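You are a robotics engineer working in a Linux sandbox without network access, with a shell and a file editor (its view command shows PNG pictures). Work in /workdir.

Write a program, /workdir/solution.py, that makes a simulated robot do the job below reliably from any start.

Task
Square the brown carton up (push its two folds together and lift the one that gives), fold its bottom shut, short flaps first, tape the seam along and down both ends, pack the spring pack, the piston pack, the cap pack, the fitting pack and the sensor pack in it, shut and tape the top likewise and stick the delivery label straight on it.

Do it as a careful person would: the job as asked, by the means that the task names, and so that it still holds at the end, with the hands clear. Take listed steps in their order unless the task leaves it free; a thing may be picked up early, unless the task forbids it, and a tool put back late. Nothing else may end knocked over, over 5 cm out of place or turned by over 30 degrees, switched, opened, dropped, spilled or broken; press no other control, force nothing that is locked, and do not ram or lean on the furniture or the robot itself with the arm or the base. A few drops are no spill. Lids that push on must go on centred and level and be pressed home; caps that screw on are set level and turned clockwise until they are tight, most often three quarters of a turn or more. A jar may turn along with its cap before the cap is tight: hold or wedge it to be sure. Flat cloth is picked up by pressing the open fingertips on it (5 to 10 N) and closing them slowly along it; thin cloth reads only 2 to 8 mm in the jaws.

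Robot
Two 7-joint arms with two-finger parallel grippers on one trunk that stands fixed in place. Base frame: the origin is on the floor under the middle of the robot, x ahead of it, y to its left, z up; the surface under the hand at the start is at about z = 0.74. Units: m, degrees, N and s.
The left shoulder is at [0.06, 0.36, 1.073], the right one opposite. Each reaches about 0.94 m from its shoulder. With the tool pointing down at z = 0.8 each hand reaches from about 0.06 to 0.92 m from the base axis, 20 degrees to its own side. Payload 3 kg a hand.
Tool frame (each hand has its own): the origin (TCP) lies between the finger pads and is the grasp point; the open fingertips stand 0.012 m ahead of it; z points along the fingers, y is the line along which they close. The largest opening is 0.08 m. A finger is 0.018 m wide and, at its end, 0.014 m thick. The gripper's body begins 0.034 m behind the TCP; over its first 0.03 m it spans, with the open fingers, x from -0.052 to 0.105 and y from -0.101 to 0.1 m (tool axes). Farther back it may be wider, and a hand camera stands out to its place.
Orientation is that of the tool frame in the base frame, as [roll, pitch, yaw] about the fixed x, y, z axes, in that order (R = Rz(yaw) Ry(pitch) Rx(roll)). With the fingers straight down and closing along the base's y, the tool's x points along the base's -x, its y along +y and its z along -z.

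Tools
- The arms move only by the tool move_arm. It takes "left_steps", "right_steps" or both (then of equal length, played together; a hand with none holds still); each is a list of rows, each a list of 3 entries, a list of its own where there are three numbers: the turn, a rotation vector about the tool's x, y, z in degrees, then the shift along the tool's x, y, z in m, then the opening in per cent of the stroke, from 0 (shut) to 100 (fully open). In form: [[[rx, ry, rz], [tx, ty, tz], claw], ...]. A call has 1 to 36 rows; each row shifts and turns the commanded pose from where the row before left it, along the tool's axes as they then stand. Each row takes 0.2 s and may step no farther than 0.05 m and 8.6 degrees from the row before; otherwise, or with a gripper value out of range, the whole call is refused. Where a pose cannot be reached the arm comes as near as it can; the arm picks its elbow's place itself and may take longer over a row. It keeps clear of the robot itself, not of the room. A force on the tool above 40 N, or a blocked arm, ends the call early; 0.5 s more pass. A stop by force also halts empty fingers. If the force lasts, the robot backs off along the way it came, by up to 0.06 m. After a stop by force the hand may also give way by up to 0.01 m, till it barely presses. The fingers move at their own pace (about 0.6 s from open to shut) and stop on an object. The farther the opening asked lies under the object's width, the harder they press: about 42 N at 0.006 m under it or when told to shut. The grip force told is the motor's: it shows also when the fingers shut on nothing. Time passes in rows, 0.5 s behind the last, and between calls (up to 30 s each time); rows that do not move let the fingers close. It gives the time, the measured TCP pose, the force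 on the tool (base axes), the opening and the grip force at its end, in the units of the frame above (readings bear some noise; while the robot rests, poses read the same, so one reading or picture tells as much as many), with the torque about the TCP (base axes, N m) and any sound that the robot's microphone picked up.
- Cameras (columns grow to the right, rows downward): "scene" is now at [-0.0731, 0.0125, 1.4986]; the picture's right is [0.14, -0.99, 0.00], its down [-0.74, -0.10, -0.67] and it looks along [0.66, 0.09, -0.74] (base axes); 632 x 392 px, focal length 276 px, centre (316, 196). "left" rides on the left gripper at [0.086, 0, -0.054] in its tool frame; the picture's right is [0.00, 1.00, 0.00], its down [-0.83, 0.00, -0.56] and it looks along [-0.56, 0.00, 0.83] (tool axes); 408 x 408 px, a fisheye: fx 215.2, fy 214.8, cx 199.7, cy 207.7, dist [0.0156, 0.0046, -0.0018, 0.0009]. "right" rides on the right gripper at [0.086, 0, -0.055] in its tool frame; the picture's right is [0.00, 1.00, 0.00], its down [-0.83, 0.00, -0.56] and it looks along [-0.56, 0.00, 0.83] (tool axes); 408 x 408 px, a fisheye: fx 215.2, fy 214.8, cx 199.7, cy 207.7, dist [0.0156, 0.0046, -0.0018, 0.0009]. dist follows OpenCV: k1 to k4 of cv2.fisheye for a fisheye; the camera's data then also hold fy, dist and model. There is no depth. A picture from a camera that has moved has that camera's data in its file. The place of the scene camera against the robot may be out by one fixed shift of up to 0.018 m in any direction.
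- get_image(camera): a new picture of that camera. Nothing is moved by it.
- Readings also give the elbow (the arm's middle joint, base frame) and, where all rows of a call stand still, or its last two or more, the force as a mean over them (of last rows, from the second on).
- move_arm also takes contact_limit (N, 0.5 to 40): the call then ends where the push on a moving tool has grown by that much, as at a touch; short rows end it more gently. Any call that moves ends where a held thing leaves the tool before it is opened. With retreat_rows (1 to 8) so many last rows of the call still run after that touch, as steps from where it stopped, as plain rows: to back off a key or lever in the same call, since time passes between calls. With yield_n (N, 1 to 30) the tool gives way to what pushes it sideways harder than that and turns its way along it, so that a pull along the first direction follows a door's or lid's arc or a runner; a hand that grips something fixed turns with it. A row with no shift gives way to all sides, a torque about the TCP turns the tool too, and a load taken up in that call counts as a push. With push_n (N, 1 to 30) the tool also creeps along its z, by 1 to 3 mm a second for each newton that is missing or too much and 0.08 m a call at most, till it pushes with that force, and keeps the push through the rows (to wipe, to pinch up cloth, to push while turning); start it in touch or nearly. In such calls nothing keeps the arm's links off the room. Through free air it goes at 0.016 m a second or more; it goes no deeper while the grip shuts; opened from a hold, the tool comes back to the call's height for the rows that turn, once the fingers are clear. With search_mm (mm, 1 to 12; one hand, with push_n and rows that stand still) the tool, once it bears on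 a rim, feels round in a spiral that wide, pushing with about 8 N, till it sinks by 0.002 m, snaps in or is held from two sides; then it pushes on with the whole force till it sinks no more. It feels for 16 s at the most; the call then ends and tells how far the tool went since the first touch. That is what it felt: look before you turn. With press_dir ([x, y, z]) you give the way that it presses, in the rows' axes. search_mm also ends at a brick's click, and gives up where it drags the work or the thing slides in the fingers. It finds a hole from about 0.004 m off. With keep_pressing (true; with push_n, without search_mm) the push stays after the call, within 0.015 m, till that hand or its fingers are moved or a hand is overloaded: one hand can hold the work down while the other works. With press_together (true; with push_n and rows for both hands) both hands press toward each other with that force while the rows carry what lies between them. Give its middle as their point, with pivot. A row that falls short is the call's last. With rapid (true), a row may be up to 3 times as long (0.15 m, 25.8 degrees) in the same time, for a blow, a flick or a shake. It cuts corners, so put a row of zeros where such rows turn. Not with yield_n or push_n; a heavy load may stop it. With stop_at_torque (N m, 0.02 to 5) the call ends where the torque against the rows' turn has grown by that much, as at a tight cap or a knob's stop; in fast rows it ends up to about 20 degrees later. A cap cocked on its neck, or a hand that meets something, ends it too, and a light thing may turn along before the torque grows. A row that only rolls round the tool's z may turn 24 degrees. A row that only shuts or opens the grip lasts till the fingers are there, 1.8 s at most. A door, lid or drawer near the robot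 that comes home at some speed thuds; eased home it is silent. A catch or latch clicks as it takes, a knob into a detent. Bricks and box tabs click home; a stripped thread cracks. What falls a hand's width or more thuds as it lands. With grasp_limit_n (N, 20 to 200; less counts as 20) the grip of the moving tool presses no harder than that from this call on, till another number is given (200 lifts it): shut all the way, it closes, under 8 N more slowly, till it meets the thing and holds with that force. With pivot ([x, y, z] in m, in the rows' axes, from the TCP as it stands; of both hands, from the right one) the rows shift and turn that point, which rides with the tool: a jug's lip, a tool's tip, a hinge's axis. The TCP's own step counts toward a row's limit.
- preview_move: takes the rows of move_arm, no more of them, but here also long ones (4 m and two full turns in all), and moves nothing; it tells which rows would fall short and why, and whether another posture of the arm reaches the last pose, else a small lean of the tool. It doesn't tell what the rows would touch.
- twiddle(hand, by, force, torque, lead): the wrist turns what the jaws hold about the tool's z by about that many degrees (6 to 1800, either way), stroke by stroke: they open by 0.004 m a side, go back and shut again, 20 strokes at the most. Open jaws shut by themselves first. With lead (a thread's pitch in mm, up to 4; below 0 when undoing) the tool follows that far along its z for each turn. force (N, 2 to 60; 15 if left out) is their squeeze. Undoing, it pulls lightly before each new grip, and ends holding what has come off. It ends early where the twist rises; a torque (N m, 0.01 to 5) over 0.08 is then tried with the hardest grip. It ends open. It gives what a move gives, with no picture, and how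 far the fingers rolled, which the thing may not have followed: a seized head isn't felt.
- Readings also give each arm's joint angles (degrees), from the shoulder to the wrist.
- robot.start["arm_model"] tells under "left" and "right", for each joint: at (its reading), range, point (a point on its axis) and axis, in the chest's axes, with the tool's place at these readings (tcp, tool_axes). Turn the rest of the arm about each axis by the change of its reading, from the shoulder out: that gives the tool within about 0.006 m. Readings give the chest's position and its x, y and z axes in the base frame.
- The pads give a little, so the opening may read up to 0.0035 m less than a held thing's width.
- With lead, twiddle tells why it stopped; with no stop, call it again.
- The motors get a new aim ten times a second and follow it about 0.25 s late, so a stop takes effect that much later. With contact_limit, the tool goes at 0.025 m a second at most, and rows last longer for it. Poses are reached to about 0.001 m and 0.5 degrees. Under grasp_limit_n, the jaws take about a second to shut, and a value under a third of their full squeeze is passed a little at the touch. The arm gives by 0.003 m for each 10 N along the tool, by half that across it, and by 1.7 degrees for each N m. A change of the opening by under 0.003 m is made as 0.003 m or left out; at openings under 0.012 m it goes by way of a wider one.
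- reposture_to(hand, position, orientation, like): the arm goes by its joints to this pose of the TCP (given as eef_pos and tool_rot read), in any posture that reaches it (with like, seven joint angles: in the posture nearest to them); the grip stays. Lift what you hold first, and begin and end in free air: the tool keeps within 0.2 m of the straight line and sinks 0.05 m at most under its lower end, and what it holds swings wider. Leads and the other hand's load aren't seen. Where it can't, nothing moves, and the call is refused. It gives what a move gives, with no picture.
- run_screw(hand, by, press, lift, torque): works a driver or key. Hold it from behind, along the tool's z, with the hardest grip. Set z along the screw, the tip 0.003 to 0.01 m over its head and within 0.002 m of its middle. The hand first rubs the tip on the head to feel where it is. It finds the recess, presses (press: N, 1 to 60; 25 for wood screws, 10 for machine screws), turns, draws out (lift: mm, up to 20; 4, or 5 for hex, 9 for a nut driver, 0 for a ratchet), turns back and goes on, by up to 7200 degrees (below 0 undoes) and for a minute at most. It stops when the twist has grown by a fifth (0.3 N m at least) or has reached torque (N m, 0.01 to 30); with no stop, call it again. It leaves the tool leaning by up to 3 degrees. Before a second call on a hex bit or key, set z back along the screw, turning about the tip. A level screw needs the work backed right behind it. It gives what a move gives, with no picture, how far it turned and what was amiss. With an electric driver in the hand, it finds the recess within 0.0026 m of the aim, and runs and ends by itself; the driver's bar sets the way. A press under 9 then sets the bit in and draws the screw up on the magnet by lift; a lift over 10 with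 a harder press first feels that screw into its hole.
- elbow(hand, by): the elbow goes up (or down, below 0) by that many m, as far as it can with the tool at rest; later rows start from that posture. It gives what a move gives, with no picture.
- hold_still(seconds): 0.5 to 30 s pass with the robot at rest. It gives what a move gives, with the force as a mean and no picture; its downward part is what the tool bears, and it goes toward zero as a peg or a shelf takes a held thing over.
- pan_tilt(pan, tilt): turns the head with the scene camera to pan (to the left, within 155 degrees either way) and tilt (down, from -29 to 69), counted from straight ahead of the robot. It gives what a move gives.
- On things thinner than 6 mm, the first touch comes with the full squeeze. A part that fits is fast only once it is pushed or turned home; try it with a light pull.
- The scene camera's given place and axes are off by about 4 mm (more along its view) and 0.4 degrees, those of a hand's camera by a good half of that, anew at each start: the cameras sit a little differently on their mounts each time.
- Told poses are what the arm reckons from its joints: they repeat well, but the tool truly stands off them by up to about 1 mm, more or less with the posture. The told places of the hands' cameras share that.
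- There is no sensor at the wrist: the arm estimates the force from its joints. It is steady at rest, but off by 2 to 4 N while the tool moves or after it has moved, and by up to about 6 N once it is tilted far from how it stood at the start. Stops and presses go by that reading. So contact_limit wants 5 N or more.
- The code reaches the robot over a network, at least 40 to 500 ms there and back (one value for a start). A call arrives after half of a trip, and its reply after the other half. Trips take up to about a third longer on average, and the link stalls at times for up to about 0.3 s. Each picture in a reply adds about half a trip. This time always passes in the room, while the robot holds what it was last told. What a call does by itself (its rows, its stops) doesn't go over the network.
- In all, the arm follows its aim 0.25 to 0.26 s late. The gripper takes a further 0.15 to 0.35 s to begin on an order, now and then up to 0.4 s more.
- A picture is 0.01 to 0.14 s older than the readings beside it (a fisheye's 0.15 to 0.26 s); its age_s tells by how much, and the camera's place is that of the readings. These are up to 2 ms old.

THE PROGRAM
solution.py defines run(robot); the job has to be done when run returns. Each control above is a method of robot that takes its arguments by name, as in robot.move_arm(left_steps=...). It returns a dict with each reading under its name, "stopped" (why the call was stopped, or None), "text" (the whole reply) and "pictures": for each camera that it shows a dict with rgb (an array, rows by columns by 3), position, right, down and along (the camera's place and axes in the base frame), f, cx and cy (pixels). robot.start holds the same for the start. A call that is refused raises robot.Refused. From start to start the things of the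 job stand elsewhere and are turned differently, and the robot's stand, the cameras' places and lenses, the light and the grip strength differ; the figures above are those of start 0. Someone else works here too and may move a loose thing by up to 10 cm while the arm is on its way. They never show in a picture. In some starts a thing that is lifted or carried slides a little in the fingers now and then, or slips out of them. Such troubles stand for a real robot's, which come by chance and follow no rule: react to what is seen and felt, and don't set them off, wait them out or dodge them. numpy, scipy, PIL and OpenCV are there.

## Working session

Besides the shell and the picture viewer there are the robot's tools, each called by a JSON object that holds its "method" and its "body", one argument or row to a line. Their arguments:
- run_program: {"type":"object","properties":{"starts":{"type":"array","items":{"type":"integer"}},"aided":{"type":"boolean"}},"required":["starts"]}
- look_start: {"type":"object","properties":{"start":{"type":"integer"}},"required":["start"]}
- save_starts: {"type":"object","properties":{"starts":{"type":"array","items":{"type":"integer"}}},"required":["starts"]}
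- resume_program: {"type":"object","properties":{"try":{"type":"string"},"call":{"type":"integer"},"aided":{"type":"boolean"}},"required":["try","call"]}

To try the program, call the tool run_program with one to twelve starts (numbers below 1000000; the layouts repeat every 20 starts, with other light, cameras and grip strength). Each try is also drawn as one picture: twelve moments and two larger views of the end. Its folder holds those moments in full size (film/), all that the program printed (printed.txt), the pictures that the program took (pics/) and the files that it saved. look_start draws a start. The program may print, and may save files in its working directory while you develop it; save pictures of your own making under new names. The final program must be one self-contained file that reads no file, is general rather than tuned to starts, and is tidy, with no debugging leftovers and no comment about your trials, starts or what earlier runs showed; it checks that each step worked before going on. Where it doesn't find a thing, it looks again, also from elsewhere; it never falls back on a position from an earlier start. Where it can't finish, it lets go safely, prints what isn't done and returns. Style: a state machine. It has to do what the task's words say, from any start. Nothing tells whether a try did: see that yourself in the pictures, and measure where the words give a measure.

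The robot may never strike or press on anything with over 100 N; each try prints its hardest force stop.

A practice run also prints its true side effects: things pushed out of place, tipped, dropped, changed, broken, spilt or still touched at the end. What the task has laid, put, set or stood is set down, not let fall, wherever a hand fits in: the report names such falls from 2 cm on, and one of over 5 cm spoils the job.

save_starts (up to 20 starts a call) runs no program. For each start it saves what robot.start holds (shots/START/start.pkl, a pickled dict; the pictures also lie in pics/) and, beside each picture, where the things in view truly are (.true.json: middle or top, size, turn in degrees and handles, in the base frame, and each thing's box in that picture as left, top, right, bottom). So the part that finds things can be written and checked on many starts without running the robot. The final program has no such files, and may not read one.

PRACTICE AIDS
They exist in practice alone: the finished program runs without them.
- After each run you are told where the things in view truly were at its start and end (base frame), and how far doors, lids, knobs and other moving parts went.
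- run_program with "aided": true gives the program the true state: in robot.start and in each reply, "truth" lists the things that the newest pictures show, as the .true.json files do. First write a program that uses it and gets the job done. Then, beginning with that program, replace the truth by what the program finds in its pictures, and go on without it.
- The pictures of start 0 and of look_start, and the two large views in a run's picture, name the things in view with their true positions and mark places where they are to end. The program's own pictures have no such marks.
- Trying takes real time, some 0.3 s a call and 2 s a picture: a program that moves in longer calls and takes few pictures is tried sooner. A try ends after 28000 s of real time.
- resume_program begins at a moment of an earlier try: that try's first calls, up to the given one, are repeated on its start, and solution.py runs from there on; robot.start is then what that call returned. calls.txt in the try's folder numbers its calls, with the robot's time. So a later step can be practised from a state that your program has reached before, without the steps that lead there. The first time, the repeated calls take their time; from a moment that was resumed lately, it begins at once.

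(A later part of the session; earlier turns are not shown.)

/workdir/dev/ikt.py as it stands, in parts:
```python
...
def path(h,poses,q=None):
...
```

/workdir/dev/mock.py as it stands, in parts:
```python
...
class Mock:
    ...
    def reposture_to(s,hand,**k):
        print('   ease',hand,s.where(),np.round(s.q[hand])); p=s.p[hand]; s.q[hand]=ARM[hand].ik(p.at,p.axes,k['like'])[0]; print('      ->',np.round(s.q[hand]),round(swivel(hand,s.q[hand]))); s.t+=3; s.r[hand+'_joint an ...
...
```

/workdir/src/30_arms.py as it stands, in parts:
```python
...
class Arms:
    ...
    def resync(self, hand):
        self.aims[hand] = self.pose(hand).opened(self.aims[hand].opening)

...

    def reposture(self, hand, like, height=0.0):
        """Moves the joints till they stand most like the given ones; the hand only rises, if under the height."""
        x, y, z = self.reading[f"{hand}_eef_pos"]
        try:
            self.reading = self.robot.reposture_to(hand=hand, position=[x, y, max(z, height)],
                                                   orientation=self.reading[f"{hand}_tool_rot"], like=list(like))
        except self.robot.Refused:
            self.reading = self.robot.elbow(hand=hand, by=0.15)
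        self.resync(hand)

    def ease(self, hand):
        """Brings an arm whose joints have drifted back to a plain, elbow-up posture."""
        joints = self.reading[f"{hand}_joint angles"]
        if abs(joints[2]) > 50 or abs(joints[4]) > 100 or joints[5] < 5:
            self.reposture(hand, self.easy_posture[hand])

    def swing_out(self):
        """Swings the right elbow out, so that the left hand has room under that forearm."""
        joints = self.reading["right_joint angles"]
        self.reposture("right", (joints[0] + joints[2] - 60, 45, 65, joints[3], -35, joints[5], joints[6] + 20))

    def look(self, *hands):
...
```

```bash
cd /workdir; cat dev/kin.py | head -70; cat dev/mock.py
```

```text
import pickle, math, numpy as np
from scipy.spatial.transform import Rotation as Rot
_s=pickle.load(open('/workdir/shots/0/start.pkl','rb'))
CH=np.array([0,0,1.073])
def _rm(a,t):
    K=np.array([[0,-a[2],a[1]],[a[2],0,-a[0]],[-a[1],a[0],0]]); return np.eye(3)+math.sin(t)*K+(1-math.cos(t))*K@K
class Arm:
    def __init__(s,h):
        m=_s['arm_model'][h]; s.h=h
        s.q0=np.array(m['at']); s.lo,s.hi=np.array(m['range']).T
        s.pt=np.array(m['point'])+CH; s.ax=np.array(m['axis']); s.ax/=np.linalg.norm(s.ax,axis=1)[:,None]
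        s.tcp=np.array(m['tcp'])+CH; s.R=Rot.from_matrix(np.array(m['tool_axes']).T).as_matrix()
    def fk(s,q):
        R=np.eye(3); t=np.zeros(3); P=[];A=[]
        for i in range(7):
            P.append(R@s.pt[i]+t); A.append(R@s.ax[i])
            M=_rm(s.ax[i],math.radians(q[i]-s.q0[i])); t=R@(s.pt[i]-M@s.pt[i])+t; R=R@M
        return R@s.tcp+t,R@s.R,np.array(P),np.array(A)
    def ik(s,p,R,q,it=60,pref=None,w=0.0):
        q=np.array(q,float)
        for _ in range(it):
            p1,R1,P,A=s.fk(q)
            e=np.r_[p-p1,0.3*Rot.from_matrix(R@R1.T).as_rotvec()]
            J=np.vstack([np.cross(A,p1-P).T,0.3*A.T])
            n=np.linalg.norm(e)
            if n<2e-4 and not w: break
            if n>0.08: e*=0.08/n
            free=np.ones(7,bool)
            for k in range(3):
                Jf=J*free; Ji=Jf.T@np.linalg.inv(Jf@Jf.T+1e-4*np.eye(6)); d=np.degrees(Ji@e)
                if w:
                    mid=(s.lo+s.hi)/2; x=(q-mid)/((s.hi-s.lo)/2)
                    g=-20*x**7*w+(0 if pref is None else 0.1*w*(pref-q))
                    d+=((np.eye(7)-Ji@Jf)@(g*free))
                bad=((q+d<s.lo+1)&(d<0))|((q+d>s.hi-1)&(d>0))
                if not (bad&free).any(): break
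                free&=~bad
            q=np.clip(q+d*free,s.lo+1,s.hi-1)
        p1,R1,P,A=s.fk(q)
        return q,np.linalg.norm(p-p1)+0.3*Rot.from_matrix(R@R1.T).magnitude()
    def margin(s,q): return np.minimum(q-s.lo,s.hi-q).min()
    def solutions(s,p,R,n=30,seed=0):
        rng=np.random.default_rng(seed); out=[]
        for i in range(n):
            q=s.q0+rng.normal(size=7)*[40,25,40,20,60,40,90] if i else s.q0
            q,e=s.ik(p,R,np.clip(q,s.lo+5,s.hi-5),40)
            if e>2e-3: continue
            q,e=s.ik(p,R,q,30,w=1); q,e=s.ik(p,R,q)
            if e<1e-3 and all(np.abs(q-o).max()>25 for o in out): out.append(q)
        return sorted(out,key=lambda q:-s.margin(q))
    def follow(s,poses,q,w=0.5,name=''):
        """continue from q through the poses; prints worst error, margin, lowest elbow and wrist"""
        p0,R0,_,_=s.fk(q); worst=0; mg=99; le=lw=9; Q=[]
        for t in poses:
            p,R=t[0],t[1]
            rv=Rot.from_matrix(R0.T@R).as_rotvec(); k=max(1,math.ceil(np.linalg.norm(p-p0)/0.04),math.ceil(np.degrees(np.linalg.norm(rv))/8))
            for j in range(1,k+1):
                pp=p0+(p-p0)*j/k; RR=R0@Rot.from_rotvec(rv*j/k).as_matrix()
                q,e=s.ik(pp,RR,q,3,w=w); q,e=s.ik(pp,RR,q,15)
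                P=s.fk(q)[2]; worst=max(worst,e); mg=min(mg,s.margin(q)); le=min(le,P[3,2]); lw=min(lw,P[4,2])
            p0,R0=p,R; Q.append(q)
        if name: print('%-28s %s err %.4f margin %3.0f elbow z %.2f wrist z %.2f q'%(name,s.h[0],worst,mg,le,lw),np.round(q).astype(int))
        return q,worst,mg,Q
ARM={h:Arm(h) for h in ('left','right')}
def V(*a): return np.array(a, float)
def unit(v): v=np.asarray(v,float); return v/np.linalg.norm(v)
def rot(axis, deg): return Rot.from_rotvec(unit(axis)*math.radians(deg)).as_matrix()
X,Y,Z=np.eye(3)
def frame(z, x):
    z=unit(z); x=unit(np.asarray(x,float)-z*np.dot(x,z)); return np.column_stack([x,np.cross(z,x),z])
import sys,traceback; sys.path.insert(0,'/workdir/dev')
from kin import ARM
__name__='x'
exec(open('/workdir/dev/layouts.py').read())
for f in ('20_poses','30_arms','40_scene','50_job'): exec(compile(open(f'/workdir/src/{f}.py').read(),f,'exec'))
def swivel(h,q):
    p,R,P,A=ARM[h].fk(q); s=P[1]; w=P[4]; e=P[3]; u=unit(w-s); up=unit(Z-u*u[2]); out=np.cross(up,u)*SIDE[h]
    return math.degrees(math.atan2((e-s)@out,(e-s)@up))
class Mock:
    class Refused(Exception): pass
    def __init__(s):
        s.start=pickle.load(open('/workdir/shots/0/start.pkl','rb')); s.r={k:v for k,v in s.start.items()}; s.t=0; s.n=0
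        s.q={h:ARM[h].q0 for h in HANDS}; s.p={h:Pose(vec(*s.r[h+'_eef_pos']),DOWN,.08) for h in HANDS}
    def where(s): return '>'.join(f'{f.name}:{f.lineno}' for f in traceback.extract_stack() if f.filename=='50_job' and f.name not in('run','<lambda>'))
    def move_arm(s,**k):
        s.n+=1; N=max(len(k.get(h+'_steps',[])) for h in HANDS); assert 0<N<=36; s.t+=.2*N+.8; bad={}; hh=ag=1
        for i in range(N):
          for h in HANDS:
            if h+'_steps' not in k: continue
            r,t,o=k[h+'_steps'][i]; assert np.linalg.norm(r)<8.6 and np.linalg.norm(t)<.05,(r,t,s.where())
            p=s.p[h]; p=s.p[h]=Pose(p.at+p.axes@t,p.axes@turn(vec(*r),1),o*.0008)
            A=ARM[h]; q,e=A.ik(p.at,p.axes,s.q[h],2,w=.5); q,e=A.ik(p.at,p.axes,q,12); s.q[h]=q
            if e>.003: bad[h]=(round(e,3),np.round(p.at,2),np.round(q))
          C=[]
          for h in HANDS:
            p_,R_,P_,A_=ARM[h].fk(s.q[h]); ch=[P_[1],P_[2],P_[3],P_[4],p_-.207*R_[:,2],p_-.12*R_[:,2]]
            C.append(np.vstack([np.linspace(a,b,15) for a,b in zip(ch,ch[1:])]))
          ag=min(ag,cKDTree(C[0]).query(C[1])[0].min())
          P=[hand_points(round(s.p[h].opening,2))@s.p[h].axes.T+s.p[h].at for h in HANDS]
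          if np.linalg.norm(s.p['left'].at-s.p['right'].at)<.35: hh=min(hh,cKDTree(P[0]).query(P[1])[0].min())
          for h,pts in zip(HANDS,P):
            c=clearance(pts,job.scene.fixtures()[:2]+job.scene.fixtures()[5:]) if job.scene.gun else 1
            if min(c,pts[:,2].min()-TABLE+.001)<0: bad['hit'+h]=round(c,3),round(pts[:,2].min(),3)
          if job.done==6 and 'slide' not in s.where():
            c=Block(job.box.spot,span(.247),span(.167),(0,.107)).clearance(np.vstack(P))
            if c<.002: bad['box']=round(c,3)
        if ag<.185: bad['armgap']=round(ag,3),round(swivel('right',s.q['right']))
        if hh<.015: bad['hands']=round(hh,3)
        if bad: print('  ',s.where(),str(bad).replace('np.float64',''))
        for h in HANDS:
            p=s.p[h]; s.r.update({h+'_eef_pos':p.at,h+'_tool_rot':Rotation.from_matrix(p.axes).as_euler('xyz',degrees=True),h+'_opening':p.opening if p.opening>0 or not job.has_gun else .022,h+'_joint angles':s.q[h],h+'_gripper_force':20,h+'_ft_force':(0,SIDE[h]*20,0) if 'roll_box' in s.where() else (0,0,5)})
        s.r['stopped']='touch' if 'press' in s.where() and 'contact_limit' in k else None
        return dict(s.r)
    def hold_still(s,seconds): s.t+=seconds; return dict(s.r)
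    def reposture_to(s,hand,**k):
        print('   ease',hand,s.where(),np.round(s.q[hand])); p=s.p[hand]; s.q[hand]=ARM[hand].ik(p.at,p.axes,k['like'])[0]; print('      ->',np.round(s.q[hand]),round(swivel(hand,s.q[hand]))); s.t+=3; s.r[hand+'_joint angles']=s.q[hand]; return dict(s.r)
from scipy.spatial import cKDTree
pics=[0]
def look(s,*h): pics[0]+=len(h); return [type('V',(),{'hide':lambda *a:0})()]*len(h)
Arms.look=look; Arms.bear_down=lambda *a:0; Job.tack=lambda s:15; Arms.grip=lambda s,h,*a: s.jaws(h,0.0)
find_carton=lambda v,f,g,a,sp:(g,a[0],1); find_gun=lambda v,g:(g,1,False); find_label=lambda v,a,g:g; find_label_on=lambda v,g,h:g; tape_cover=lambda *a:[1]
find_packed=lambda v,p,b,t:None
Scene.find_packs=lambda s,v,n:list(n)
def survey(s,v):
    s.leaflet=L['leaflet']; s.gun=L['gun']; s.label=L['label']; s.packs={p.name:p.at(sp) for p,sp in L['packs'].items()}; s.carton=(L['flat'],flat_block(L['flat']).faces())
    t=L['table']; g=ground(0); loc=t.spot.local(g)
    s.area=((loc[...,0]>t.along[0])&(loc[...,1]>t.left[0])&(loc[...,1]<t.left[1])&(g[...,0]<s.leaflet[0])).astype(np.uint8)
    s.opening,s.work,s.taping=s.opening_spot(),s.work_spot(),s.taping_spot(); return True
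Scene.survey=survey
for k in map(int,sys.argv[1:]):
    L=layout(k); m=Mock(); job=Job(m); pics[0]=0; print('LAYOUT',k); job.run(job.survey); print('sim',round(m.t),'calls',m.n,'pics',pics[0])
```

```bash
cd /workdir; python3 - <<'E'
import sys; sys.path.insert(0,'dev'); from ed import *
cut('arms','    def reposture','    def ease','''    def reposture(self, hand, like, height=0.0):
        """Moves the joints till they stand most like the given ones; False if only the elbow could be raised.

        The hand stays where it is, or rises if it is under the height.
        """
        x, y, z = self.reading[f"{hand}_eef_pos"]
        try:
            self.reading = self.robot.reposture_to(hand=hand, position=[x, y, max(z, height)],
                                                   orientation=self.reading[f"{hand}_tool_rot"], like=list(like))
            return True
        except self.robot.Refused:
            self.reading = self.robot.elbow(hand=hand, by=0.15)
            return False
        finally:
            self.resync(hand)

''')
sub('arms','''        joints = self.reading["right_joint angles"]
        self.reposture("right", (joints[0] + joints[2] - 60, 45, 65, joints[3], -35, joints[5], joints[6] + 20))
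''','''        for _ in range(2):
            joints = self.reading["right_joint angles"]
            if self.reposture("right", (joints[0] + joints[2] - 60, 45, 65, joints[3], -35, joints[5], joints[6] + 20)):
                return
            self.reposture("right", self.easy_posture["right"], 1.12)
''')
E
python3 dev/mock.py 3 19 2>&1 | grep -v "ease\|->" | cut -c1-200 | tail; ./build trouble=8
```

```text
   label:728 {'box': (-0.003), 'hands': (0.013)}
   label:729 {'box': (-0.003)}
   label:730 {'box': (-0.003)}
   label:731 {'box': (-0.003)}
   label:732>go:62>travel:54 {'box': (-0.003)}
   label:734>rub:740 {'box': (-0.003)}
   label:734>rub:740 {'box': (-0.003)}
   label:734>rub:740 {'box': (-0.003)}
The job is done.
sim 804 calls 279 pics 70
['align', 'check_label', 'check_seam', 'clear', 'crack', 'crease', 'inspect', 'label', 'pack', 'repack', 'restore_gun', 'shut', 'splay', 'square', 'stand', 'survey', 'tape', 'turn_over']
```

{"method": "run_program", "body": {
  "starts": [81,88,76,78,79,83,60,62,64,67,69,101],
  "aided": true
}}

```text
start 81: the program ran to its end; ended at 1236 s after 501 calls; force stops 0; side effects: none; picture: runs/078_start81/film.png
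truly, at the start (base frame, m): brown carton middle [0.725, -0.19, 0.742], turned -90.0 degrees; spring pack middle [0.617, 0.024, 0.756], turned -76.0 degrees; brown carton inside top [0.68, -0.19, 0.823], turned -90.0 degrees; piston pack middle [0.62, 0.175, 0.755], turned 30.0 degrees; cap pack middle [0.726, 0.119, 0.761], turned 89.0 degrees; fitting pack middle [0.705, 0.005, 0.755], turned -95.0 degrees; sensor pack middle [0.84, -0.021, 0.758], turned -89.0 degrees; delivery label middle [0.815, 0.115, 0.815], turned -90.0 degrees; brown carton front bottom flap middle [0.634, -0.19, 0.742], turned to 0.0 degrees (shut 90.0, open 0.0); brown carton back bottom flap middle [0.634, -0.35, 0.751], turned to 0.0 degrees (shut 90.0, open 0.0); brown carton left bottom flap middle [0.638, -0.15, 0.748], turned to 0.0 degrees (shut 90.0, open 0.0); brown carton back wall middle [0.725, -0.35, 0.751], turned to 178.0 degrees (shut 90.0, open 0.0); brown carton left wall middle [0.725, -0.15, 0.748], turned to 2.0 degrees (shut 90.0, open 0.0); label feeder middle [0.841, 0.115, 0.777], turned -90.0 degrees; brown carton front top flap middle [0.816, -0.19, 0.742], turned to 0.0 degrees (shut 90.0, open 0.0); brown carton left top flap middle [0.812, -0.15, 0.748], turned to 0.0 degrees (shut 90.0, open 0.0)
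truly, at the end (base frame, m): brown carton middle [0.644, -0.203, 0.792], turned 180.0 degrees; delivery label middle [0.641, -0.159, 0.845], turned -90.0 degrees; red tape gun middle [0.746, -0.578, 0.769], turned 5.0 degrees; brown carton front top flap middle [0.645, -0.162, 0.843], turned to 90.1 degrees (shut 90.0, open 0.0); brown carton back top flap middle [0.64, -0.08, 0.843], turned to 90.0 degrees (shut 90.0, open 0.0)
truly, parts that move: brown carton front bottom flap turns from 90 (shut) to 0 (open) degrees: 0 at the start, -90.3 to 90.3 on the way, 90 at the end; brown carton back bottom flap turns from 90 (shut) to 0 (open) degrees: 0 at the start, -89.9 to 90.3 on the way, 89.9 at the end; brown carton left bottom flap turns from 90 (shut) to 0 (open) degrees: 0 at the start, 0 to 90.5 on the way, 89.7 at the end; brown carton back wall turns from 90 (shut) to 0 (open) degrees: 178 at the start, 46.7 to 178 on the way, 91.9 at the end; brown carton left wall turns from 90 (shut) to 0 (open) degrees: 2 at the start, 2 to 133.3 on the way, 88.1 at the end; brown carton front top flap turns from 90 (shut) to 0 (open) degrees: 0 at the start, -87.9 to 90.3 on the way, 90.1 at the end; brown carton left top flap turns from 90 (shut) to 0 (open) degrees: 0 at the start, -2 to 90.6 on the way, 89.8 at the end; brown carton back top flap turns from 90 (shut) to 0 (open) degrees: 0 at the start, -88.6 to 90.3 on the way, 90 at the end
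[78] Trouble in state clear: the sensor pack is not where it was
[501] The job is done.
[501] real 2206 s

start 88: the program ran to its end; ended at 1048 s after 477 calls; force stops 0; side effects: none; picture: runs/078_start88/film.png
truly, at the start (base frame, m): brown carton middle [0.774, -0.212, 0.742], turned -89.0 degrees; spring pack middle [0.567, 0.096, 0.756], turned -109.0 degrees; brown carton inside top [0.729, -0.213, 0.823], turned -89.0 degrees; piston pack middle [0.612, 0.221, 0.755], turned 73.0 degrees; cap pack middle [0.66, 0.062, 0.761], turned 75.0 degrees; fitting pack middle [0.658, -0.043, 0.755], turned -154.0 degrees; sensor pack middle [0.579, -0.147, 0.758], turned 139.0 degrees; delivery label middle [0.77, 0.056, 0.815], turned -74.0 degrees; brown carton back bottom flap middle [0.685, -0.373, 0.751], turned to 0.0 degrees (shut 90.0, open 0.0); brown carton front bottom flap middle [0.683, -0.214, 0.742], turned to 0.0 degrees (shut 90.0, open 0.0); brown carton left bottom flap middle [0.686, -0.173, 0.748], turned to 0.0 degrees (shut 90.0, open 0.0); label feeder middle [0.795, 0.064, 0.777], turned -74.0 degrees; brown carton back wall middle [0.776, -0.372, 0.751], turned to 178.0 degrees (shut 90.0, open 0.0); brown carton left wall middle [0.773, -0.172, 0.748], turned to 2.0 degrees (shut 90.0, open 0.0); red tape gun middle [0.694, -0.578, 0.769], turned 5.0 degrees; brown carton back top flap middle [0.868, -0.371, 0.751], turned to 0.0 degrees (shut 90.0, open 0.0)
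truly, at the end (base frame, m): brown carton middle [0.594, -0.262, 0.792], turned -180.0 degrees; delivery label middle [0.593, -0.217, 0.845], turned -90.0 degrees; brown carton front top flap middle [0.594, -0.221, 0.843], turned to 90.1 degrees (shut 90.0, open 0.0); red tape gun middle [0.695, -0.575, 0.769], turned 5.0 degrees; brown carton right top flap middle [0.509, -0.179, 0.839], turned to 89.8 degrees (shut 90.0, open 0.0); brown carton right wall middle [0.468, -0.181, 0.792], turned to 87.7 degrees (shut 90.0, open 0.0)
truly, parts that move: brown carton back bottom flap turns from 90 (shut) to 0 (open) degrees: 0 at the start, -89.8 to 90.3 on the way, 90 at the end; brown carton front bottom flap turns from 90 (shut) to 0 (open) degrees: 0 at the start, -90.1 to 90.3 on the way, 90 at the end; brown carton left bottom flap turns from 90 (shut) to 0 (open) degrees: 0 at the start, 0 to 92.2 on the way, 89.7 at the end; brown carton back wall turns from 90 (shut) to 0 (open) degrees: 178 at the start, 47.1 to 178 on the way, 92.3 at the end; brown carton left wall turns from 90 (shut) to 0 (open) degrees: 2 at the start, 2 to 132.9 on the way, 87.7 at the end; brown carton back top flap turns from 90 (shut) to 0 (open) degrees: 0 at the start, -87.4 to 90.3 on the way, 90 at the end; brown carton left top flap turns from 90 (shut) to 0 (open) degrees: 0 at the start, -1.5 to 90.6 on the way, 89.8 at the end; brown carton front top flap turns from 90 (shut) to 0 (open) degrees: 0 at the start, -88.7 to 90.3 on the way, 90.1 at the end
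[477] The job is done.
[477] real 2019 s

start 76: the program ran to its end; ended at 1044 s after 482 calls; force stops 0; side effects: none; picture: runs/078_start76/film.png
truly, at the start (base frame, m): brown carton middle [0.623, -0.199, 0.742], turned -82.0 degrees; spring pack middle [0.589, 0.025, 0.756], turned 2.0 degrees; brown carton inside top [0.579, -0.205, 0.823], turned -82.0 degrees; piston pack middle [0.708, 0.142, 0.755], turned 37.0 degrees; cap pack middle [0.619, 0.263, 0.761], turned -165.0 degrees; fitting pack middle [0.836, -0.116, 0.755], turned -116.0 degrees; sensor pack middle [0.724, 0.033, 0.758], turned -91.0 degrees; delivery label middle [0.82, 0.114, 0.815], turned -78.0 degrees; brown carton back bottom flap middle [0.555, -0.37, 0.751], turned to 0.0 degrees (shut 90.0, open 0.0); brown carton front bottom flap middle [0.533, -0.212, 0.742], turned to 0.0 degrees (shut 90.0, open 0.0); brown carton left bottom flap middle [0.531, -0.172, 0.748], turned to 0.0 degrees (shut 90.0, open 0.0); brown carton back wall middle [0.646, -0.358, 0.751], turned to 178.0 degrees (shut 90.0, open 0.0); brown carton left wall middle [0.618, -0.159, 0.748], turned to 2.0 degrees (shut 90.0, open 0.0); brown carton back top flap middle [0.736, -0.345, 0.751], turned to 0.0 degrees (shut 90.0, open 0.0); brown carton front top flap middle [0.714, -0.186, 0.742], turned to 0.0 degrees (shut 90.0, open 0.0); brown carton left top flap middle [0.704, -0.147, 0.748], turned to 0.0 degrees (shut 90.0, open 0.0)
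truly, at the end (base frame, m): brown carton middle [0.593, -0.263, 0.792], turned 180.0 degrees; delivery label middle [0.595, -0.218, 0.845], turned -90.0 degrees; brown carton front top flap middle [0.593, -0.222, 0.843], turned to 90.0 degrees (shut 90.0, open 0.0); red tape gun middle [0.69, -0.58, 0.769], turned 6.0 degrees; brown carton right top flap middle [0.512, -0.181, 0.839], turned to 89.7 degrees (shut 90.0, open 0.0); brown carton right wall middle [0.472, -0.18, 0.792], turned to 89.8 degrees (shut 90.0, open 0.0)
truly, parts that move: brown carton back bottom flap turns from 90 (shut) to 0 (open) degrees: 0 at the start, -89.9 to 90.3 on the way, 90 at the end; brown carton front bottom flap turns from 90 (shut) to 0 (open) degrees: 0 at the start, -90 to 90.3 on the way, 90 at the end; brown carton left bottom flap turns from 90 (shut) to 0 (open) degrees: 0 at the start, 0 to 90.4 on the way, 89.7 at the end; brown carton back wall turns from 90 (shut) to 0 (open) degrees: 178 at the start, 46.8 to 178 on the way, 90.2 at the end; brown carton left wall turns from 90 (shut) to 0 (open) degrees: 2 at the start, 2 to 133.2 on the way, 89.8 at the end; brown carton back top flap turns from 90 (shut) to 0 (open) degrees: 0 at the start, -88.2 to 90.3 on the way, 90 at the end; brown carton front top flap turns from 90 (shut) to 0 (open) degrees: 0 at the start, -88.4 to 90.1 on the way, 90 at the end; brown carton left top flap turns from 90 (shut) to 0 (open) degrees: 0 at the start, -1.5 to 90.6 on the way, 89.7 at the end
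[39] Trouble in state clear: a hand did not get to its pose
[482] The job is done.
[482] real 1986 s

start 78: the program ran to its end; ended at 1087 s after 478 calls; force stops 0; side effects: none; picture: runs/078_start78/film.png
truly, at the start (base frame, m): spring pack middle [0.545, 0.115, 0.756], turned -105.0 degrees; brown carton inside top [0.64, -0.082, 0.823], turned -99.0 degrees; piston pack middle [0.555, 0.336, 0.755], turned -84.0 degrees; cap pack middle [0.63, 0.227, 0.761], turned 75.0 degrees; fitting pack middle [0.66, 0.124, 0.755], turned 7.0 degrees; sensor pack middle [0.751, 0.076, 0.758], turned 2.0 degrees; delivery label middle [0.743, 0.232, 0.815], turned -79.0 degrees; brown carton back bottom flap middle [0.569, -0.233, 0.751], turned to 0.0 degrees (shut 90.0, open 0.0); brown carton back wall middle [0.659, -0.247, 0.751], turned to 178.0 degrees (shut 90.0, open 0.0); brown carton front bottom flap middle [0.594, -0.075, 0.742], turned to 0.0 degrees (shut 90.0, open 0.0); brown carton left bottom flap middle [0.604, -0.036, 0.748], turned to 0.0 degrees (shut 90.0, open 0.0); brown carton back top flap middle [0.749, -0.262, 0.751], turned to 0.0 degrees (shut 90.0, open 0.0); brown carton left wall middle [0.69, -0.05, 0.748], turned to 2.0 degrees (shut 90.0, open 0.0); label feeder middle [0.769, 0.237, 0.777], turned -79.0 degrees; brown carton front top flap middle [0.774, -0.104, 0.742], turned to 0.0 degrees (shut 90.0, open 0.0); brown carton left top flap middle [0.777, -0.063, 0.748], turned to 0.0 degrees (shut 90.0, open 0.0)
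truly, at the end (base frame, m): brown carton middle [0.593, -0.262, 0.792], turned -180.0 degrees; delivery label middle [0.602, -0.218, 0.845], turned -90.0 degrees; brown carton front top flap middle [0.593, -0.222, 0.843], turned to 90.1 degrees (shut 90.0, open 0.0); red tape gun middle [0.694, -0.485, 0.769], turned 5.0 degrees; brown carton right top flap middle [0.51, -0.18, 0.839], turned to 89.8 degrees (shut 90.0, open 0.0); label feeder middle [0.769, 0.237, 0.777], turned -79.0 degrees; brown carton right wall middle [0.469, -0.181, 0.792], turned to 88.9 degrees (shut 90.0, open 0.0)
truly, parts that move: brown carton back bottom flap turns from 90 (shut) to 0 (open) degrees: 0 at the start, -89.6 to 90.3 on the way, 90 at the end; brown carton back wall turns from 90 (shut) to 0 (open) degrees: 178 at the start, 46.6 to 178 on the way, 91.1 at the end; brown carton front bottom flap turns from 90 (shut) to 0 (open) degrees: 0 at the start, -90 to 90.3 on the way, 90 at the end; brown carton left bottom flap turns from 90 (shut) to 0 (open) degrees: 0 at the start, 0 to 91 on the way, 89.7 at the end; brown carton back top flap turns from 90 (shut) to 0 (open) degrees: 0 at the start, -88.9 to 90.3 on the way, 90 at the end; brown carton left wall turns from 90 (shut) to 0 (open) degrees: 2 at the start, 2 to 133.4 on the way, 88.9 at the end; brown carton front top flap turns from 90 (shut) to 0 (open) degrees: 0 at the start, -86.8 to 90.3 on the way, 90.1 at the end; brown carton left top flap turns from 90 (shut) to 0 (open) degrees: 0 at the start, -3.2 to 90.6 on the way, 89.8 at the end
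[253] Trouble in state pack: stopped in row 9 (left hand): the held thing left the tool; the commanded pose is now the measured one
[478] The job is done.
[478] real 2036 s

start 79: the program ran to its end; ended at 1076 s after 446 calls; force stops 0; side effects: none; picture: runs/078_start79/film.png
truly, at the start (base frame, m): brown carton middle [0.55, -0.222, 0.742], turned -81.0 degrees; spring pack middle [0.582, -0.014, 0.756], turned -178.0 degrees; brown carton inside top [0.506, -0.229, 0.823], turned -81.0 degrees; piston pack middle [0.514, 0.187, 0.755], turned -136.0 degrees; cap pack middle [0.613, 0.202, 0.761], turned -116.0 degrees; fitting pack middle [0.585, 0.058, 0.755], turned -94.0 degrees; sensor pack middle [0.715, -0.003, 0.758], turned -65.0 degrees; delivery label middle [0.762, 0.126, 0.815], turned -102.0 degrees; brown carton back wall middle [0.574, -0.38, 0.751], turned to 178.0 degrees (shut 90.0, open 0.0); brown carton back top flap middle [0.664, -0.366, 0.751], turned to 0.0 degrees (shut 90.0, open 0.0); brown carton front top flap middle [0.64, -0.208, 0.742], turned to 0.0 degrees (shut 90.0, open 0.0); brown carton left wall middle [0.544, -0.183, 0.748], turned to 2.0 degrees (shut 90.0, open 0.0); brown carton left top flap middle [0.63, -0.169, 0.748], turned to 0.0 degrees (shut 90.0, open 0.0); label feeder middle [0.787, 0.12, 0.777], turned -102.0 degrees; brown carton back bottom flap middle [0.484, -0.394, 0.751], turned to 0.0 degrees (shut 90.0, open 0.0); brown carton front bottom flap middle [0.459, -0.236, 0.742], turned to 0.0 degrees (shut 90.0, open 0.0)
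truly, at the end (base frame, m): brown carton middle [0.584, -0.262, 0.792], turned -180.0 degrees; delivery label middle [0.582, -0.215, 0.845], turned -90.0 degrees; red tape gun middle [0.646, -0.581, 0.769], turned 6.0 degrees; brown carton front top flap middle [0.584, -0.221, 0.843], turned to 90.1 degrees (shut 90.0, open 0.0); brown carton right top flap middle [0.499, -0.179, 0.839], turned to 89.8 degrees (shut 90.0, open 0.0); brown carton right wall middle [0.459, -0.18, 0.792], turned to 87.8 degrees (shut 90.0, open 0.0); brown carton back top flap middle [0.577, -0.139, 0.843], turned to 90.0 degrees (shut 90.0, open 0.0)
truly, parts that move: brown carton back wall turns from 90 (shut) to 0 (open) degrees: 178 at the start, 46.9 to 178 on the way, 92.2 at the end; brown carton back top flap turns from 90 (shut) to 0 (open) degrees: 0 at the start, -86.1 to 90.3 on the way, 90 at the end; brown carton front top flap turns from 90 (shut) to 0 (open) degrees: 0 at the start, -82.6 to 90.3 on the way, 90.1 at the end; brown carton left wall turns from 90 (shut) to 0 (open) degrees: 2 at the start, 2 to 133.1 on the way, 87.8 at the end; brown carton left top flap turns from 90 (shut) to 0 (open) degrees: 0 at the start, -1.5 to 90.7 on the way, 89.8 at the end; brown carton back bottom flap turns from 90 (shut) to 0 (open) degrees: 0 at the start, -89.6 to 90.3 on the way, 90 at the end; brown carton front bottom flap turns from 90 (shut) to 0 (open) degrees: 0 at the start, -89.9 to 90.3 on the way, 90 at the end; brown carton left bottom flap turns from 90 (shut) to 0 (open) degrees: 0 at the start, 0 to 92.2 on the way, 89.7 at the end
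[241] Trouble in state pack: the fingers met something on their way to the piston pack
[446] The job is done.
[446] real 1996 s

start 83: the program ran to its end; ended at 993 s after 454 calls; force stops 0; side effects: none; picture: runs/078_start83/film.png
truly, at the start (base frame, m): brown carton middle [0.725, -0.14, 0.742], turned -90.0 degrees; spring pack middle [0.632, 0.024, 0.756], turned -13.0 degrees; brown carton inside top [0.68, -0.14, 0.823], turned -90.0 degrees; piston pack middle [0.573, 0.126, 0.755], turned 92.0 degrees; cap pack middle [0.701, 0.253, 0.761], turned 88.0 degrees; fitting pack middle [0.616, 0.244, 0.755], turned -95.0 degrees; sensor pack middle [0.863, 0.054, 0.758], turned 173.0 degrees; delivery label middle [0.815, 0.165, 0.815], turned -90.0 degrees; brown carton back bottom flap middle [0.634, -0.3, 0.751], turned to 0.0 degrees (shut 90.0, open 0.0); brown carton front bottom flap middle [0.634, -0.14, 0.742], turned to 0.0 degrees (shut 90.0, open 0.0); brown carton left bottom flap middle [0.638, -0.1, 0.748], turned to 0.0 degrees (shut 90.0, open 0.0); brown carton back wall middle [0.725, -0.3, 0.751], turned to 178.0 degrees (shut 90.0, open 0.0); brown carton left wall middle [0.725, -0.1, 0.748], turned to 2.0 degrees (shut 90.0, open 0.0); brown carton back top flap middle [0.816, -0.3, 0.751], turned to 0.0 degrees (shut 90.0, open 0.0); brown carton front top flap middle [0.816, -0.14, 0.742], turned to 0.0 degrees (shut 90.0, open 0.0); brown carton left top flap middle [0.812, -0.1, 0.748], turned to 0.0 degrees (shut 90.0, open 0.0)
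truly, at the end (base frame, m): brown carton middle [0.639, -0.203, 0.792], turned 180.0 degrees; delivery label middle [0.64, -0.158, 0.845], turned -90.0 degrees; red tape gun middle [0.742, -0.525, 0.769], turned 5.0 degrees; brown carton front top flap middle [0.639, -0.163, 0.843], turned to 89.9 degrees (shut 90.0, open 0.0); brown carton back top flap middle [0.639, -0.08, 0.843], turned to 90.0 degrees (shut 90.0, open 0.0)
truly, parts that move: brown carton back bottom flap turns from 90 (shut) to 0 (open) degrees: 0 at the start, -90 to 90.3 on the way, 90 at the end; brown carton front bottom flap turns from 90 (shut) to 0 (open) degrees: 0 at the start, -89.9 to 90.3 on the way, 90 at the end; brown carton left bottom flap turns from 90 (shut) to 0 (open) degrees: 0 at the start, 0 to 90.3 on the way, 89.7 at the end; brown carton back wall turns from 90 (shut) to 0 (open) degrees: 178 at the start, 46.5 to 178 on the way, 90.2 at the end; brown carton left wall turns from 90 (shut) to 0 (open) degrees: 2 at the start, 2 to 133.5 on the way, 89.8 at the end; brown carton back top flap turns from 90 (shut) to 0 (open) degrees: 0 at the start, -88.4 to 90.3 on the way, 90 at the end; brown carton front top flap turns from 90 (shut) to 0 (open) degrees: 0 at the start, -88.2 to 90 on the way, 89.9 at the end; brown carton left top flap turns from 90 (shut) to 0 (open) degrees: 0 at the start, -2.6 to 90.3 on the way, 89.7 at the end
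[454] The job is done.
[454] real 1877 s

start 60: the program ran to its end; ended at 1189 s after 522 calls; force stops 0; side effects: none; picture: runs/078_start60/film.png
truly, at the start (base frame, m): brown carton middle [0.575, -0.09, 0.742], turned -90.0 degrees; spring pack middle [0.46, 0.203, 0.756], turned -167.0 degrees; brown carton inside top [0.53, -0.09, 0.823], turned -90.0 degrees; piston pack middle [0.478, 0.272, 0.755], turned -2.0 degrees; cap pack middle [0.558, 0.215, 0.761], turned -88.0 degrees; fitting pack middle [0.587, 0.091, 0.755], turned -94.0 degrees; sensor pack middle [0.688, 0.087, 0.758], turned -177.0 degrees; delivery label middle [0.665, 0.215, 0.815], turned -90.0 degrees; label feeder middle [0.691, 0.215, 0.777], turned -90.0 degrees; brown carton back top flap middle [0.666, -0.25, 0.751], turned to 0.0 degrees (shut 90.0, open 0.0); brown carton back wall middle [0.575, -0.25, 0.751], turned to 178.0 degrees (shut 90.0, open 0.0); brown carton front top flap middle [0.666, -0.09, 0.742], turned to 0.0 degrees (shut 90.0, open 0.0); brown carton left top flap middle [0.662, -0.05, 0.748], turned to 0.0 degrees (shut 90.0, open 0.0); carton leaflet middle [0.909, -0.17, 0.873], turned -90.0 degrees; brown carton left wall middle [0.575, -0.05, 0.748], turned to 2.0 degrees (shut 90.0, open 0.0); brown carton back bottom flap middle [0.484, -0.25, 0.751], turned to 0.0 degrees (shut 90.0, open 0.0)
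truly, at the end (base frame, m): brown carton middle [0.583, -0.26, 0.792], turned 180.0 degrees; delivery label middle [0.582, -0.211, 0.845], turned -90.0 degrees; red tape gun middle [0.595, -0.479, 0.769], turned 5.0 degrees; label feeder middle [0.691, 0.215, 0.777], turned -90.0 degrees; brown carton front top flap middle [0.583, -0.219, 0.843], turned to 90.1 degrees (shut 90.0, open 0.0); brown carton right top flap middle [0.5, -0.177, 0.839], turned to 89.8 degrees (shut 90.0, open 0.0); brown carton right wall middle [0.46, -0.178, 0.792], turned to 89.0 degrees (shut 90.0, open 0.0)
truly, parts that move: brown carton back top flap turns from 90 (shut) to 0 (open) degrees: 0 at the start, -88.4 to 90.3 on the way, 90 at the end; brown carton back wall turns from 90 (shut) to 0 (open) degrees: 178 at the start, 47.2 to 178 on the way, 91 at the end; brown carton front top flap turns from 90 (shut) to 0 (open) degrees: 0 at the start, -86.9 to 90.3 on the way, 90.1 at the end; brown carton left top flap turns from 90 (shut) to 0 (open) degrees: 0 at the start, -1.9 to 90.6 on the way, 89.8 at the end; brown carton left wall turns from 90 (shut) to 0 (open) degrees: 2 at the start, 2 to 132.8 on the way, 89 at the end; brown carton back bottom flap turns from 90 (shut) to 0 (open) degrees: 0 at the start, -89.8 to 90.3 on the way, 90 at the end; brown carton left bottom flap turns from 90 (shut) to 0 (open) degrees: 0 at the start, 0 to 93.6 on the way, 89.7 at the end; brown carton front bottom flap turns from 90 (shut) to 0 (open) degrees: 0 at the start, -90.2 to 90.3 on the way, 90 at the end
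[339] Trouble in state pack: stopped in row 4 (left hand): the held thing left the tool; the commanded pose is now the measured one
[522] The job is done.
[522] real 2206 s

start 62: the program ran to its end; ended at 1063 s after 514 calls; force stops 0; side effects: none; picture: runs/078_start62/film.png
truly, at the start (base frame, m): brown carton middle [0.615, -0.161, 0.742], turned -86.0 degrees; spring pack middle [0.501, -0.001, 0.756], turned -85.0 degrees; brown carton inside top [0.571, -0.163, 0.823], turned -86.0 degrees; piston pack middle [0.496, 0.17, 0.755], turned 104.0 degrees; cap pack middle [0.633, 0.18, 0.761], turned -95.0 degrees; fitting pack middle [0.62, 0.019, 0.755], turned 17.0 degrees; sensor pack middle [0.813, 0.016, 0.758], turned -169.0 degrees; delivery label middle [0.729, 0.196, 0.815], turned -90.0 degrees; brown carton back bottom flap middle [0.534, -0.326, 0.751], turned to 0.0 degrees (shut 90.0, open 0.0); brown carton back wall middle [0.625, -0.32, 0.751], turned to 178.0 degrees (shut 90.0, open 0.0); brown carton front bottom flap middle [0.524, -0.166, 0.742], turned to 0.0 degrees (shut 90.0, open 0.0); brown carton left bottom flap middle [0.525, -0.126, 0.748], turned to 0.0 degrees (shut 90.0, open 0.0); brown carton left wall middle [0.613, -0.12, 0.748], turned to 2.0 degrees (shut 90.0, open 0.0); brown carton back top flap middle [0.717, -0.314, 0.751], turned to 0.0 degrees (shut 90.0, open 0.0); label feeder middle [0.755, 0.196, 0.777], turned -90.0 degrees; brown carton front top flap middle [0.706, -0.155, 0.742], turned to 0.0 degrees (shut 90.0, open 0.0)
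truly, at the end (base frame, m): brown carton middle [0.594, -0.265, 0.792], turned 178.0 degrees; delivery label middle [0.613, -0.204, 0.845], turned -86.0 degrees; red tape gun middle [0.645, -0.529, 0.769], turned 5.0 degrees; brown carton front top flap middle [0.596, -0.225, 0.843], turned to 90.1 degrees (shut 90.0, open 0.0); brown carton right top flap middle [0.516, -0.181, 0.839], turned to 89.8 degrees (shut 90.0, open 0.0); label feeder middle [0.754, 0.196, 0.777], turned -90.0 degrees; brown carton right wall middle [0.475, -0.18, 0.792], turned to 89.9 degrees (shut 90.0, open 0.0)
truly, parts that move: brown carton back bottom flap turns from 90 (shut) to 0 (open) degrees: 0 at the start, -89.7 to 90.3 on the way, 90 at the end; brown carton back wall turns from 90 (shut) to 0 (open) degrees: 178 at the start, 46.8 to 178 on the way, 90.1 at the end; brown carton front bottom flap turns from 90 (shut) to 0 (open) degrees: 0 at the start, -90.3 to 90 on the way, 90 at the end; brown carton left bottom flap turns from 90 (shut) to 0 (open) degrees: 0 at the start, 0 to 91.5 on the way, 89.7 at the end; brown carton left wall turns from 90 (shut) to 0 (open) degrees: 2 at the start, 2 to 133.2 on the way, 89.9 at the end; brown carton back top flap turns from 90 (shut) to 0 (open) degrees: 0 at the start, -88.1 to 90.3 on the way, 90.1 at the end; brown carton front top flap turns from 90 (shut) to 0 (open) degrees: 0 at the start, -87.8 to 90.3 on the way, 90.1 at the end; brown carton left top flap turns from 90 (shut) to 0 (open) degrees: 0 at the start, -1.2 to 90.8 on the way, 89.8 at the end
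[368] Trouble in state crease: the fingers slipped off the short flap
[489] Trouble in state label: stopped in row 17 (left hand): the held thing left the tool; the commanded pose is now the measured one
[514] The job is done.
[514] real 1951 s

start 64: the program ran to its end; ended at 1140 s after 426 calls; force stops 0; side effects: none; picture: runs/078_start64/film.png
truly, at the start (base frame, m): brown carton middle [0.626, -0.078, 0.742], turned -83.0 degrees; spring pack middle [0.544, 0.136, 0.756], turned -92.0 degrees; brown carton inside top [0.581, -0.084, 0.823], turned -83.0 degrees; piston pack middle [0.558, 0.247, 0.755], turned -7.0 degrees; cap pack middle [0.678, 0.334, 0.761], turned -5.0 degrees; fitting pack middle [0.667, 0.191, 0.755], turned 125.0 degrees; sensor pack middle [0.8, 0.081, 0.758], turned -12.0 degrees; delivery label middle [0.804, 0.301, 0.815], turned -105.0 degrees; brown carton back bottom flap middle [0.554, -0.248, 0.751], turned to 0.0 degrees (shut 90.0, open 0.0); brown carton back wall middle [0.645, -0.237, 0.751], turned to 178.0 degrees (shut 90.0, open 0.0); brown carton front bottom flap middle [0.535, -0.089, 0.742], turned to 0.0 degrees (shut 90.0, open 0.0); brown carton left bottom flap middle [0.534, -0.049, 0.748], turned to 0.0 degrees (shut 90.0, open 0.0); brown carton back top flap middle [0.736, -0.226, 0.751], turned to 0.0 degrees (shut 90.0, open 0.0); brown carton left wall middle [0.621, -0.039, 0.748], turned to 2.0 degrees (shut 90.0, open 0.0); brown carton front top flap middle [0.716, -0.067, 0.742], turned to 0.0 degrees (shut 90.0, open 0.0); brown carton left top flap middle [0.708, -0.028, 0.748], turned to 0.0 degrees (shut 90.0, open 0.0)
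truly, at the end (base frame, m): brown carton middle [0.594, -0.263, 0.792], turned -180.0 degrees; delivery label middle [0.593, -0.216, 0.845], turned -90.0 degrees; brown carton front top flap middle [0.594, -0.222, 0.843], turned to 90.1 degrees (shut 90.0, open 0.0); red tape gun middle [0.696, -0.429, 0.769], turned 5.0 degrees; brown carton right top flap middle [0.509, -0.18, 0.839], turned to 89.8 degrees (shut 90.0, open 0.0); brown carton right wall middle [0.468, -0.182, 0.792], turned to 87.7 degrees (shut 90.0, open 0.0)
truly, parts that move: brown carton back bottom flap turns from 90 (shut) to 0 (open) degrees: 0 at the start, -90.2 to 90.3 on the way, 90 at the end; brown carton back wall turns from 90 (shut) to 0 (open) degrees: 178 at the start, 46.6 to 178 on the way, 92.3 at the end; brown carton front bottom flap turns from 90 (shut) to 0 (open) degrees: 0 at the start, -90.2 to 90.3 on the way, 90 at the end; brown carton left bottom flap turns from 90 (shut) to 0 (open) degrees: 0 at the start, 0 to 90.9 on the way, 89.7 at the end; brown carton back top flap turns from 90 (shut) to 0 (open) degrees: 0 at the start, -87.7 to 90.3 on the way, 90 at the end; brown carton left wall turns from 90 (shut) to 0 (open) degrees: 2 at the start, 2 to 133.4 on the way, 87.7 at the end; brown carton front top flap turns from 90 (shut) to 0 (open) degrees: 0 at the start, -88.4 to 90.3 on the way, 90.1 at the end; brown carton left top flap turns from 90 (shut) to 0 (open) degrees: 0 at the start, -1.5 to 90.4 on the way, 89.8 at the end
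[426] The job is done.
[426] real 2081 s

start 67: the program ran to its end; ended at 764 s after 392 calls; force stops 0; side effects: none; picture: runs/078_start67/film.png
truly, at the start (base frame, m): brown carton middle [0.519, -0.173, 0.742], turned -81.0 degrees; spring pack middle [0.492, 0.226, 0.756], turned 97.0 degrees; brown carton inside top [0.475, -0.18, 0.823], turned -81.0 degrees; piston pack middle [0.405, 0.262, 0.755], turned 132.0 degrees; cap pack middle [0.534, 0.122, 0.761], turned -80.0 degrees; fitting pack middle [0.506, 0.011, 0.755], turned 79.0 degrees; sensor pack middle [0.62, 0.006, 0.758], turned -10.0 degrees; delivery label middle [0.655, 0.17, 0.815], turned -121.0 degrees; brown carton back wall middle [0.544, -0.331, 0.751], turned to 178.0 degrees (shut 90.0, open 0.0); brown carton back top flap middle [0.634, -0.317, 0.751], turned to 0.0 degrees (shut 90.0, open 0.0); brown carton left wall middle [0.512, -0.134, 0.748], turned to 2.0 degrees (shut 90.0, open 0.0); brown carton back bottom flap middle [0.454, -0.346, 0.751], turned to 0.0 degrees (shut 90.0, open 0.0); brown carton front top flap middle [0.609, -0.159, 0.742], turned to 0.0 degrees (shut 90.0, open 0.0); brown carton front bottom flap middle [0.428, -0.188, 0.742], turned to 0.0 degrees (shut 90.0, open 0.0); brown carton left top flap middle [0.599, -0.12, 0.748], turned to 0.0 degrees (shut 90.0, open 0.0); brown carton left bottom flap middle [0.426, -0.147, 0.748], turned to 0.0 degrees (shut 90.0, open 0.0)
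truly, at the end (base frame, m): brown carton middle [0.572, -0.294, 0.792], turned 179.0 degrees; spring pack middle [0.517, -0.223, 0.763], turned -90.0 degrees; brown carton inside top [0.574, -0.212, 0.748], turned 179.0 degrees; piston pack middle [0.405, 0.262, 0.755], turned 132.0 degrees; cap pack middle [0.501, 0.328, 0.761], turned -80.0 degrees; fitting pack middle [0.44, 0.108, 0.755], turned 79.0 degrees; sensor pack middle [0.579, 0.269, 0.758], turned -11.0 degrees; delivery label middle [0.655, 0.17, 0.815], turned -121.0 degrees; brown carton front top flap middle [0.571, -0.32, 0.874], turned to -40.3 degrees (shut 90.0, open 0.0); label feeder middle [0.677, 0.156, 0.777], turned -121.0 degrees; red tape gun middle [0.548, -0.53, 0.769], turned 6.0 degrees; brown carton right top flap middle [0.449, -0.209, 0.88], turned to 0.0 degrees (shut 90.0, open 0.0); brown carton back top flap middle [0.57, -0.103, 0.873], turned to -41.5 degrees (shut 90.0, open 0.0); brown carton left top flap middle [0.692, -0.215, 0.88], turned to 0.0 degrees (shut 90.0, open 0.0); brown carton right wall middle [0.449, -0.209, 0.792], turned to 87.7 degrees (shut 90.0, open 0.0); brown carton back wall middle [0.569, -0.13, 0.792], turned to 92.3 degrees (shut 90.0, open 0.0)
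truly, parts that move: brown carton back wall turns from 90 (shut) to 0 (open) degrees: 178 at the start, 46.1 to 178 on the way, 92.3 at the end; brown carton back top flap turns from 90 (shut) to 0 (open) degrees: 0 at the start, -84.3 to 1.2 on the way, -41.5 at the end; brown carton left wall turns from 90 (shut) to 0 (open) degrees: 2 at the start, 2 to 133.9 on the way, 87.7 at the end; brown carton back bottom flap turns from 90 (shut) to 0 (open) degrees: 0 at the start, -90.1 to 90.3 on the way, 90 at the end; brown carton front top flap turns from 90 (shut) to 0 (open) degrees: 0 at the start, -81.4 to 1.7 on the way, -40.3 at the end; brown carton front bottom flap turns from 90 (shut) to 0 (open) degrees: 0 at the start, -90.6 to 90.3 on the way, 90.1 at the end; brown carton left top flap turns from 90 (shut) to 0 (open) degrees: 0 at the start, 0 to 0 on the way, 0 at the end; brown carton left bottom flap turns from 90 (shut) to 0 (open) degrees: 0 at the start, 0 to 92.8 on the way, 89.8 at the end
[173] Trouble in state tape: stopped in row 5 (right hand): the held thing left the tool; the commanded pose is now the measured one
[287] Trouble in state pack: the piston pack is not where it was
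[302] Trouble in state pack: the piston pack is not where it was
[317] Trouble in state pack: the piston pack is not where it was
[332] Trouble in state pack: the piston pack is not where it was
[347] Trouble in state pack: the piston pack is not where it was
[362] Trouble in state pack: the piston pack is not where it was
[377] Trouble in state pack: the piston pack is not where it was
[392] HALT the piston pack is not where it was
[392] halted
[392] real 1461 s

start 69: the program ran to its end; ended at 1087 s after 501 calls; force stops 0; side effects: none; picture: runs/078_start69/film.png
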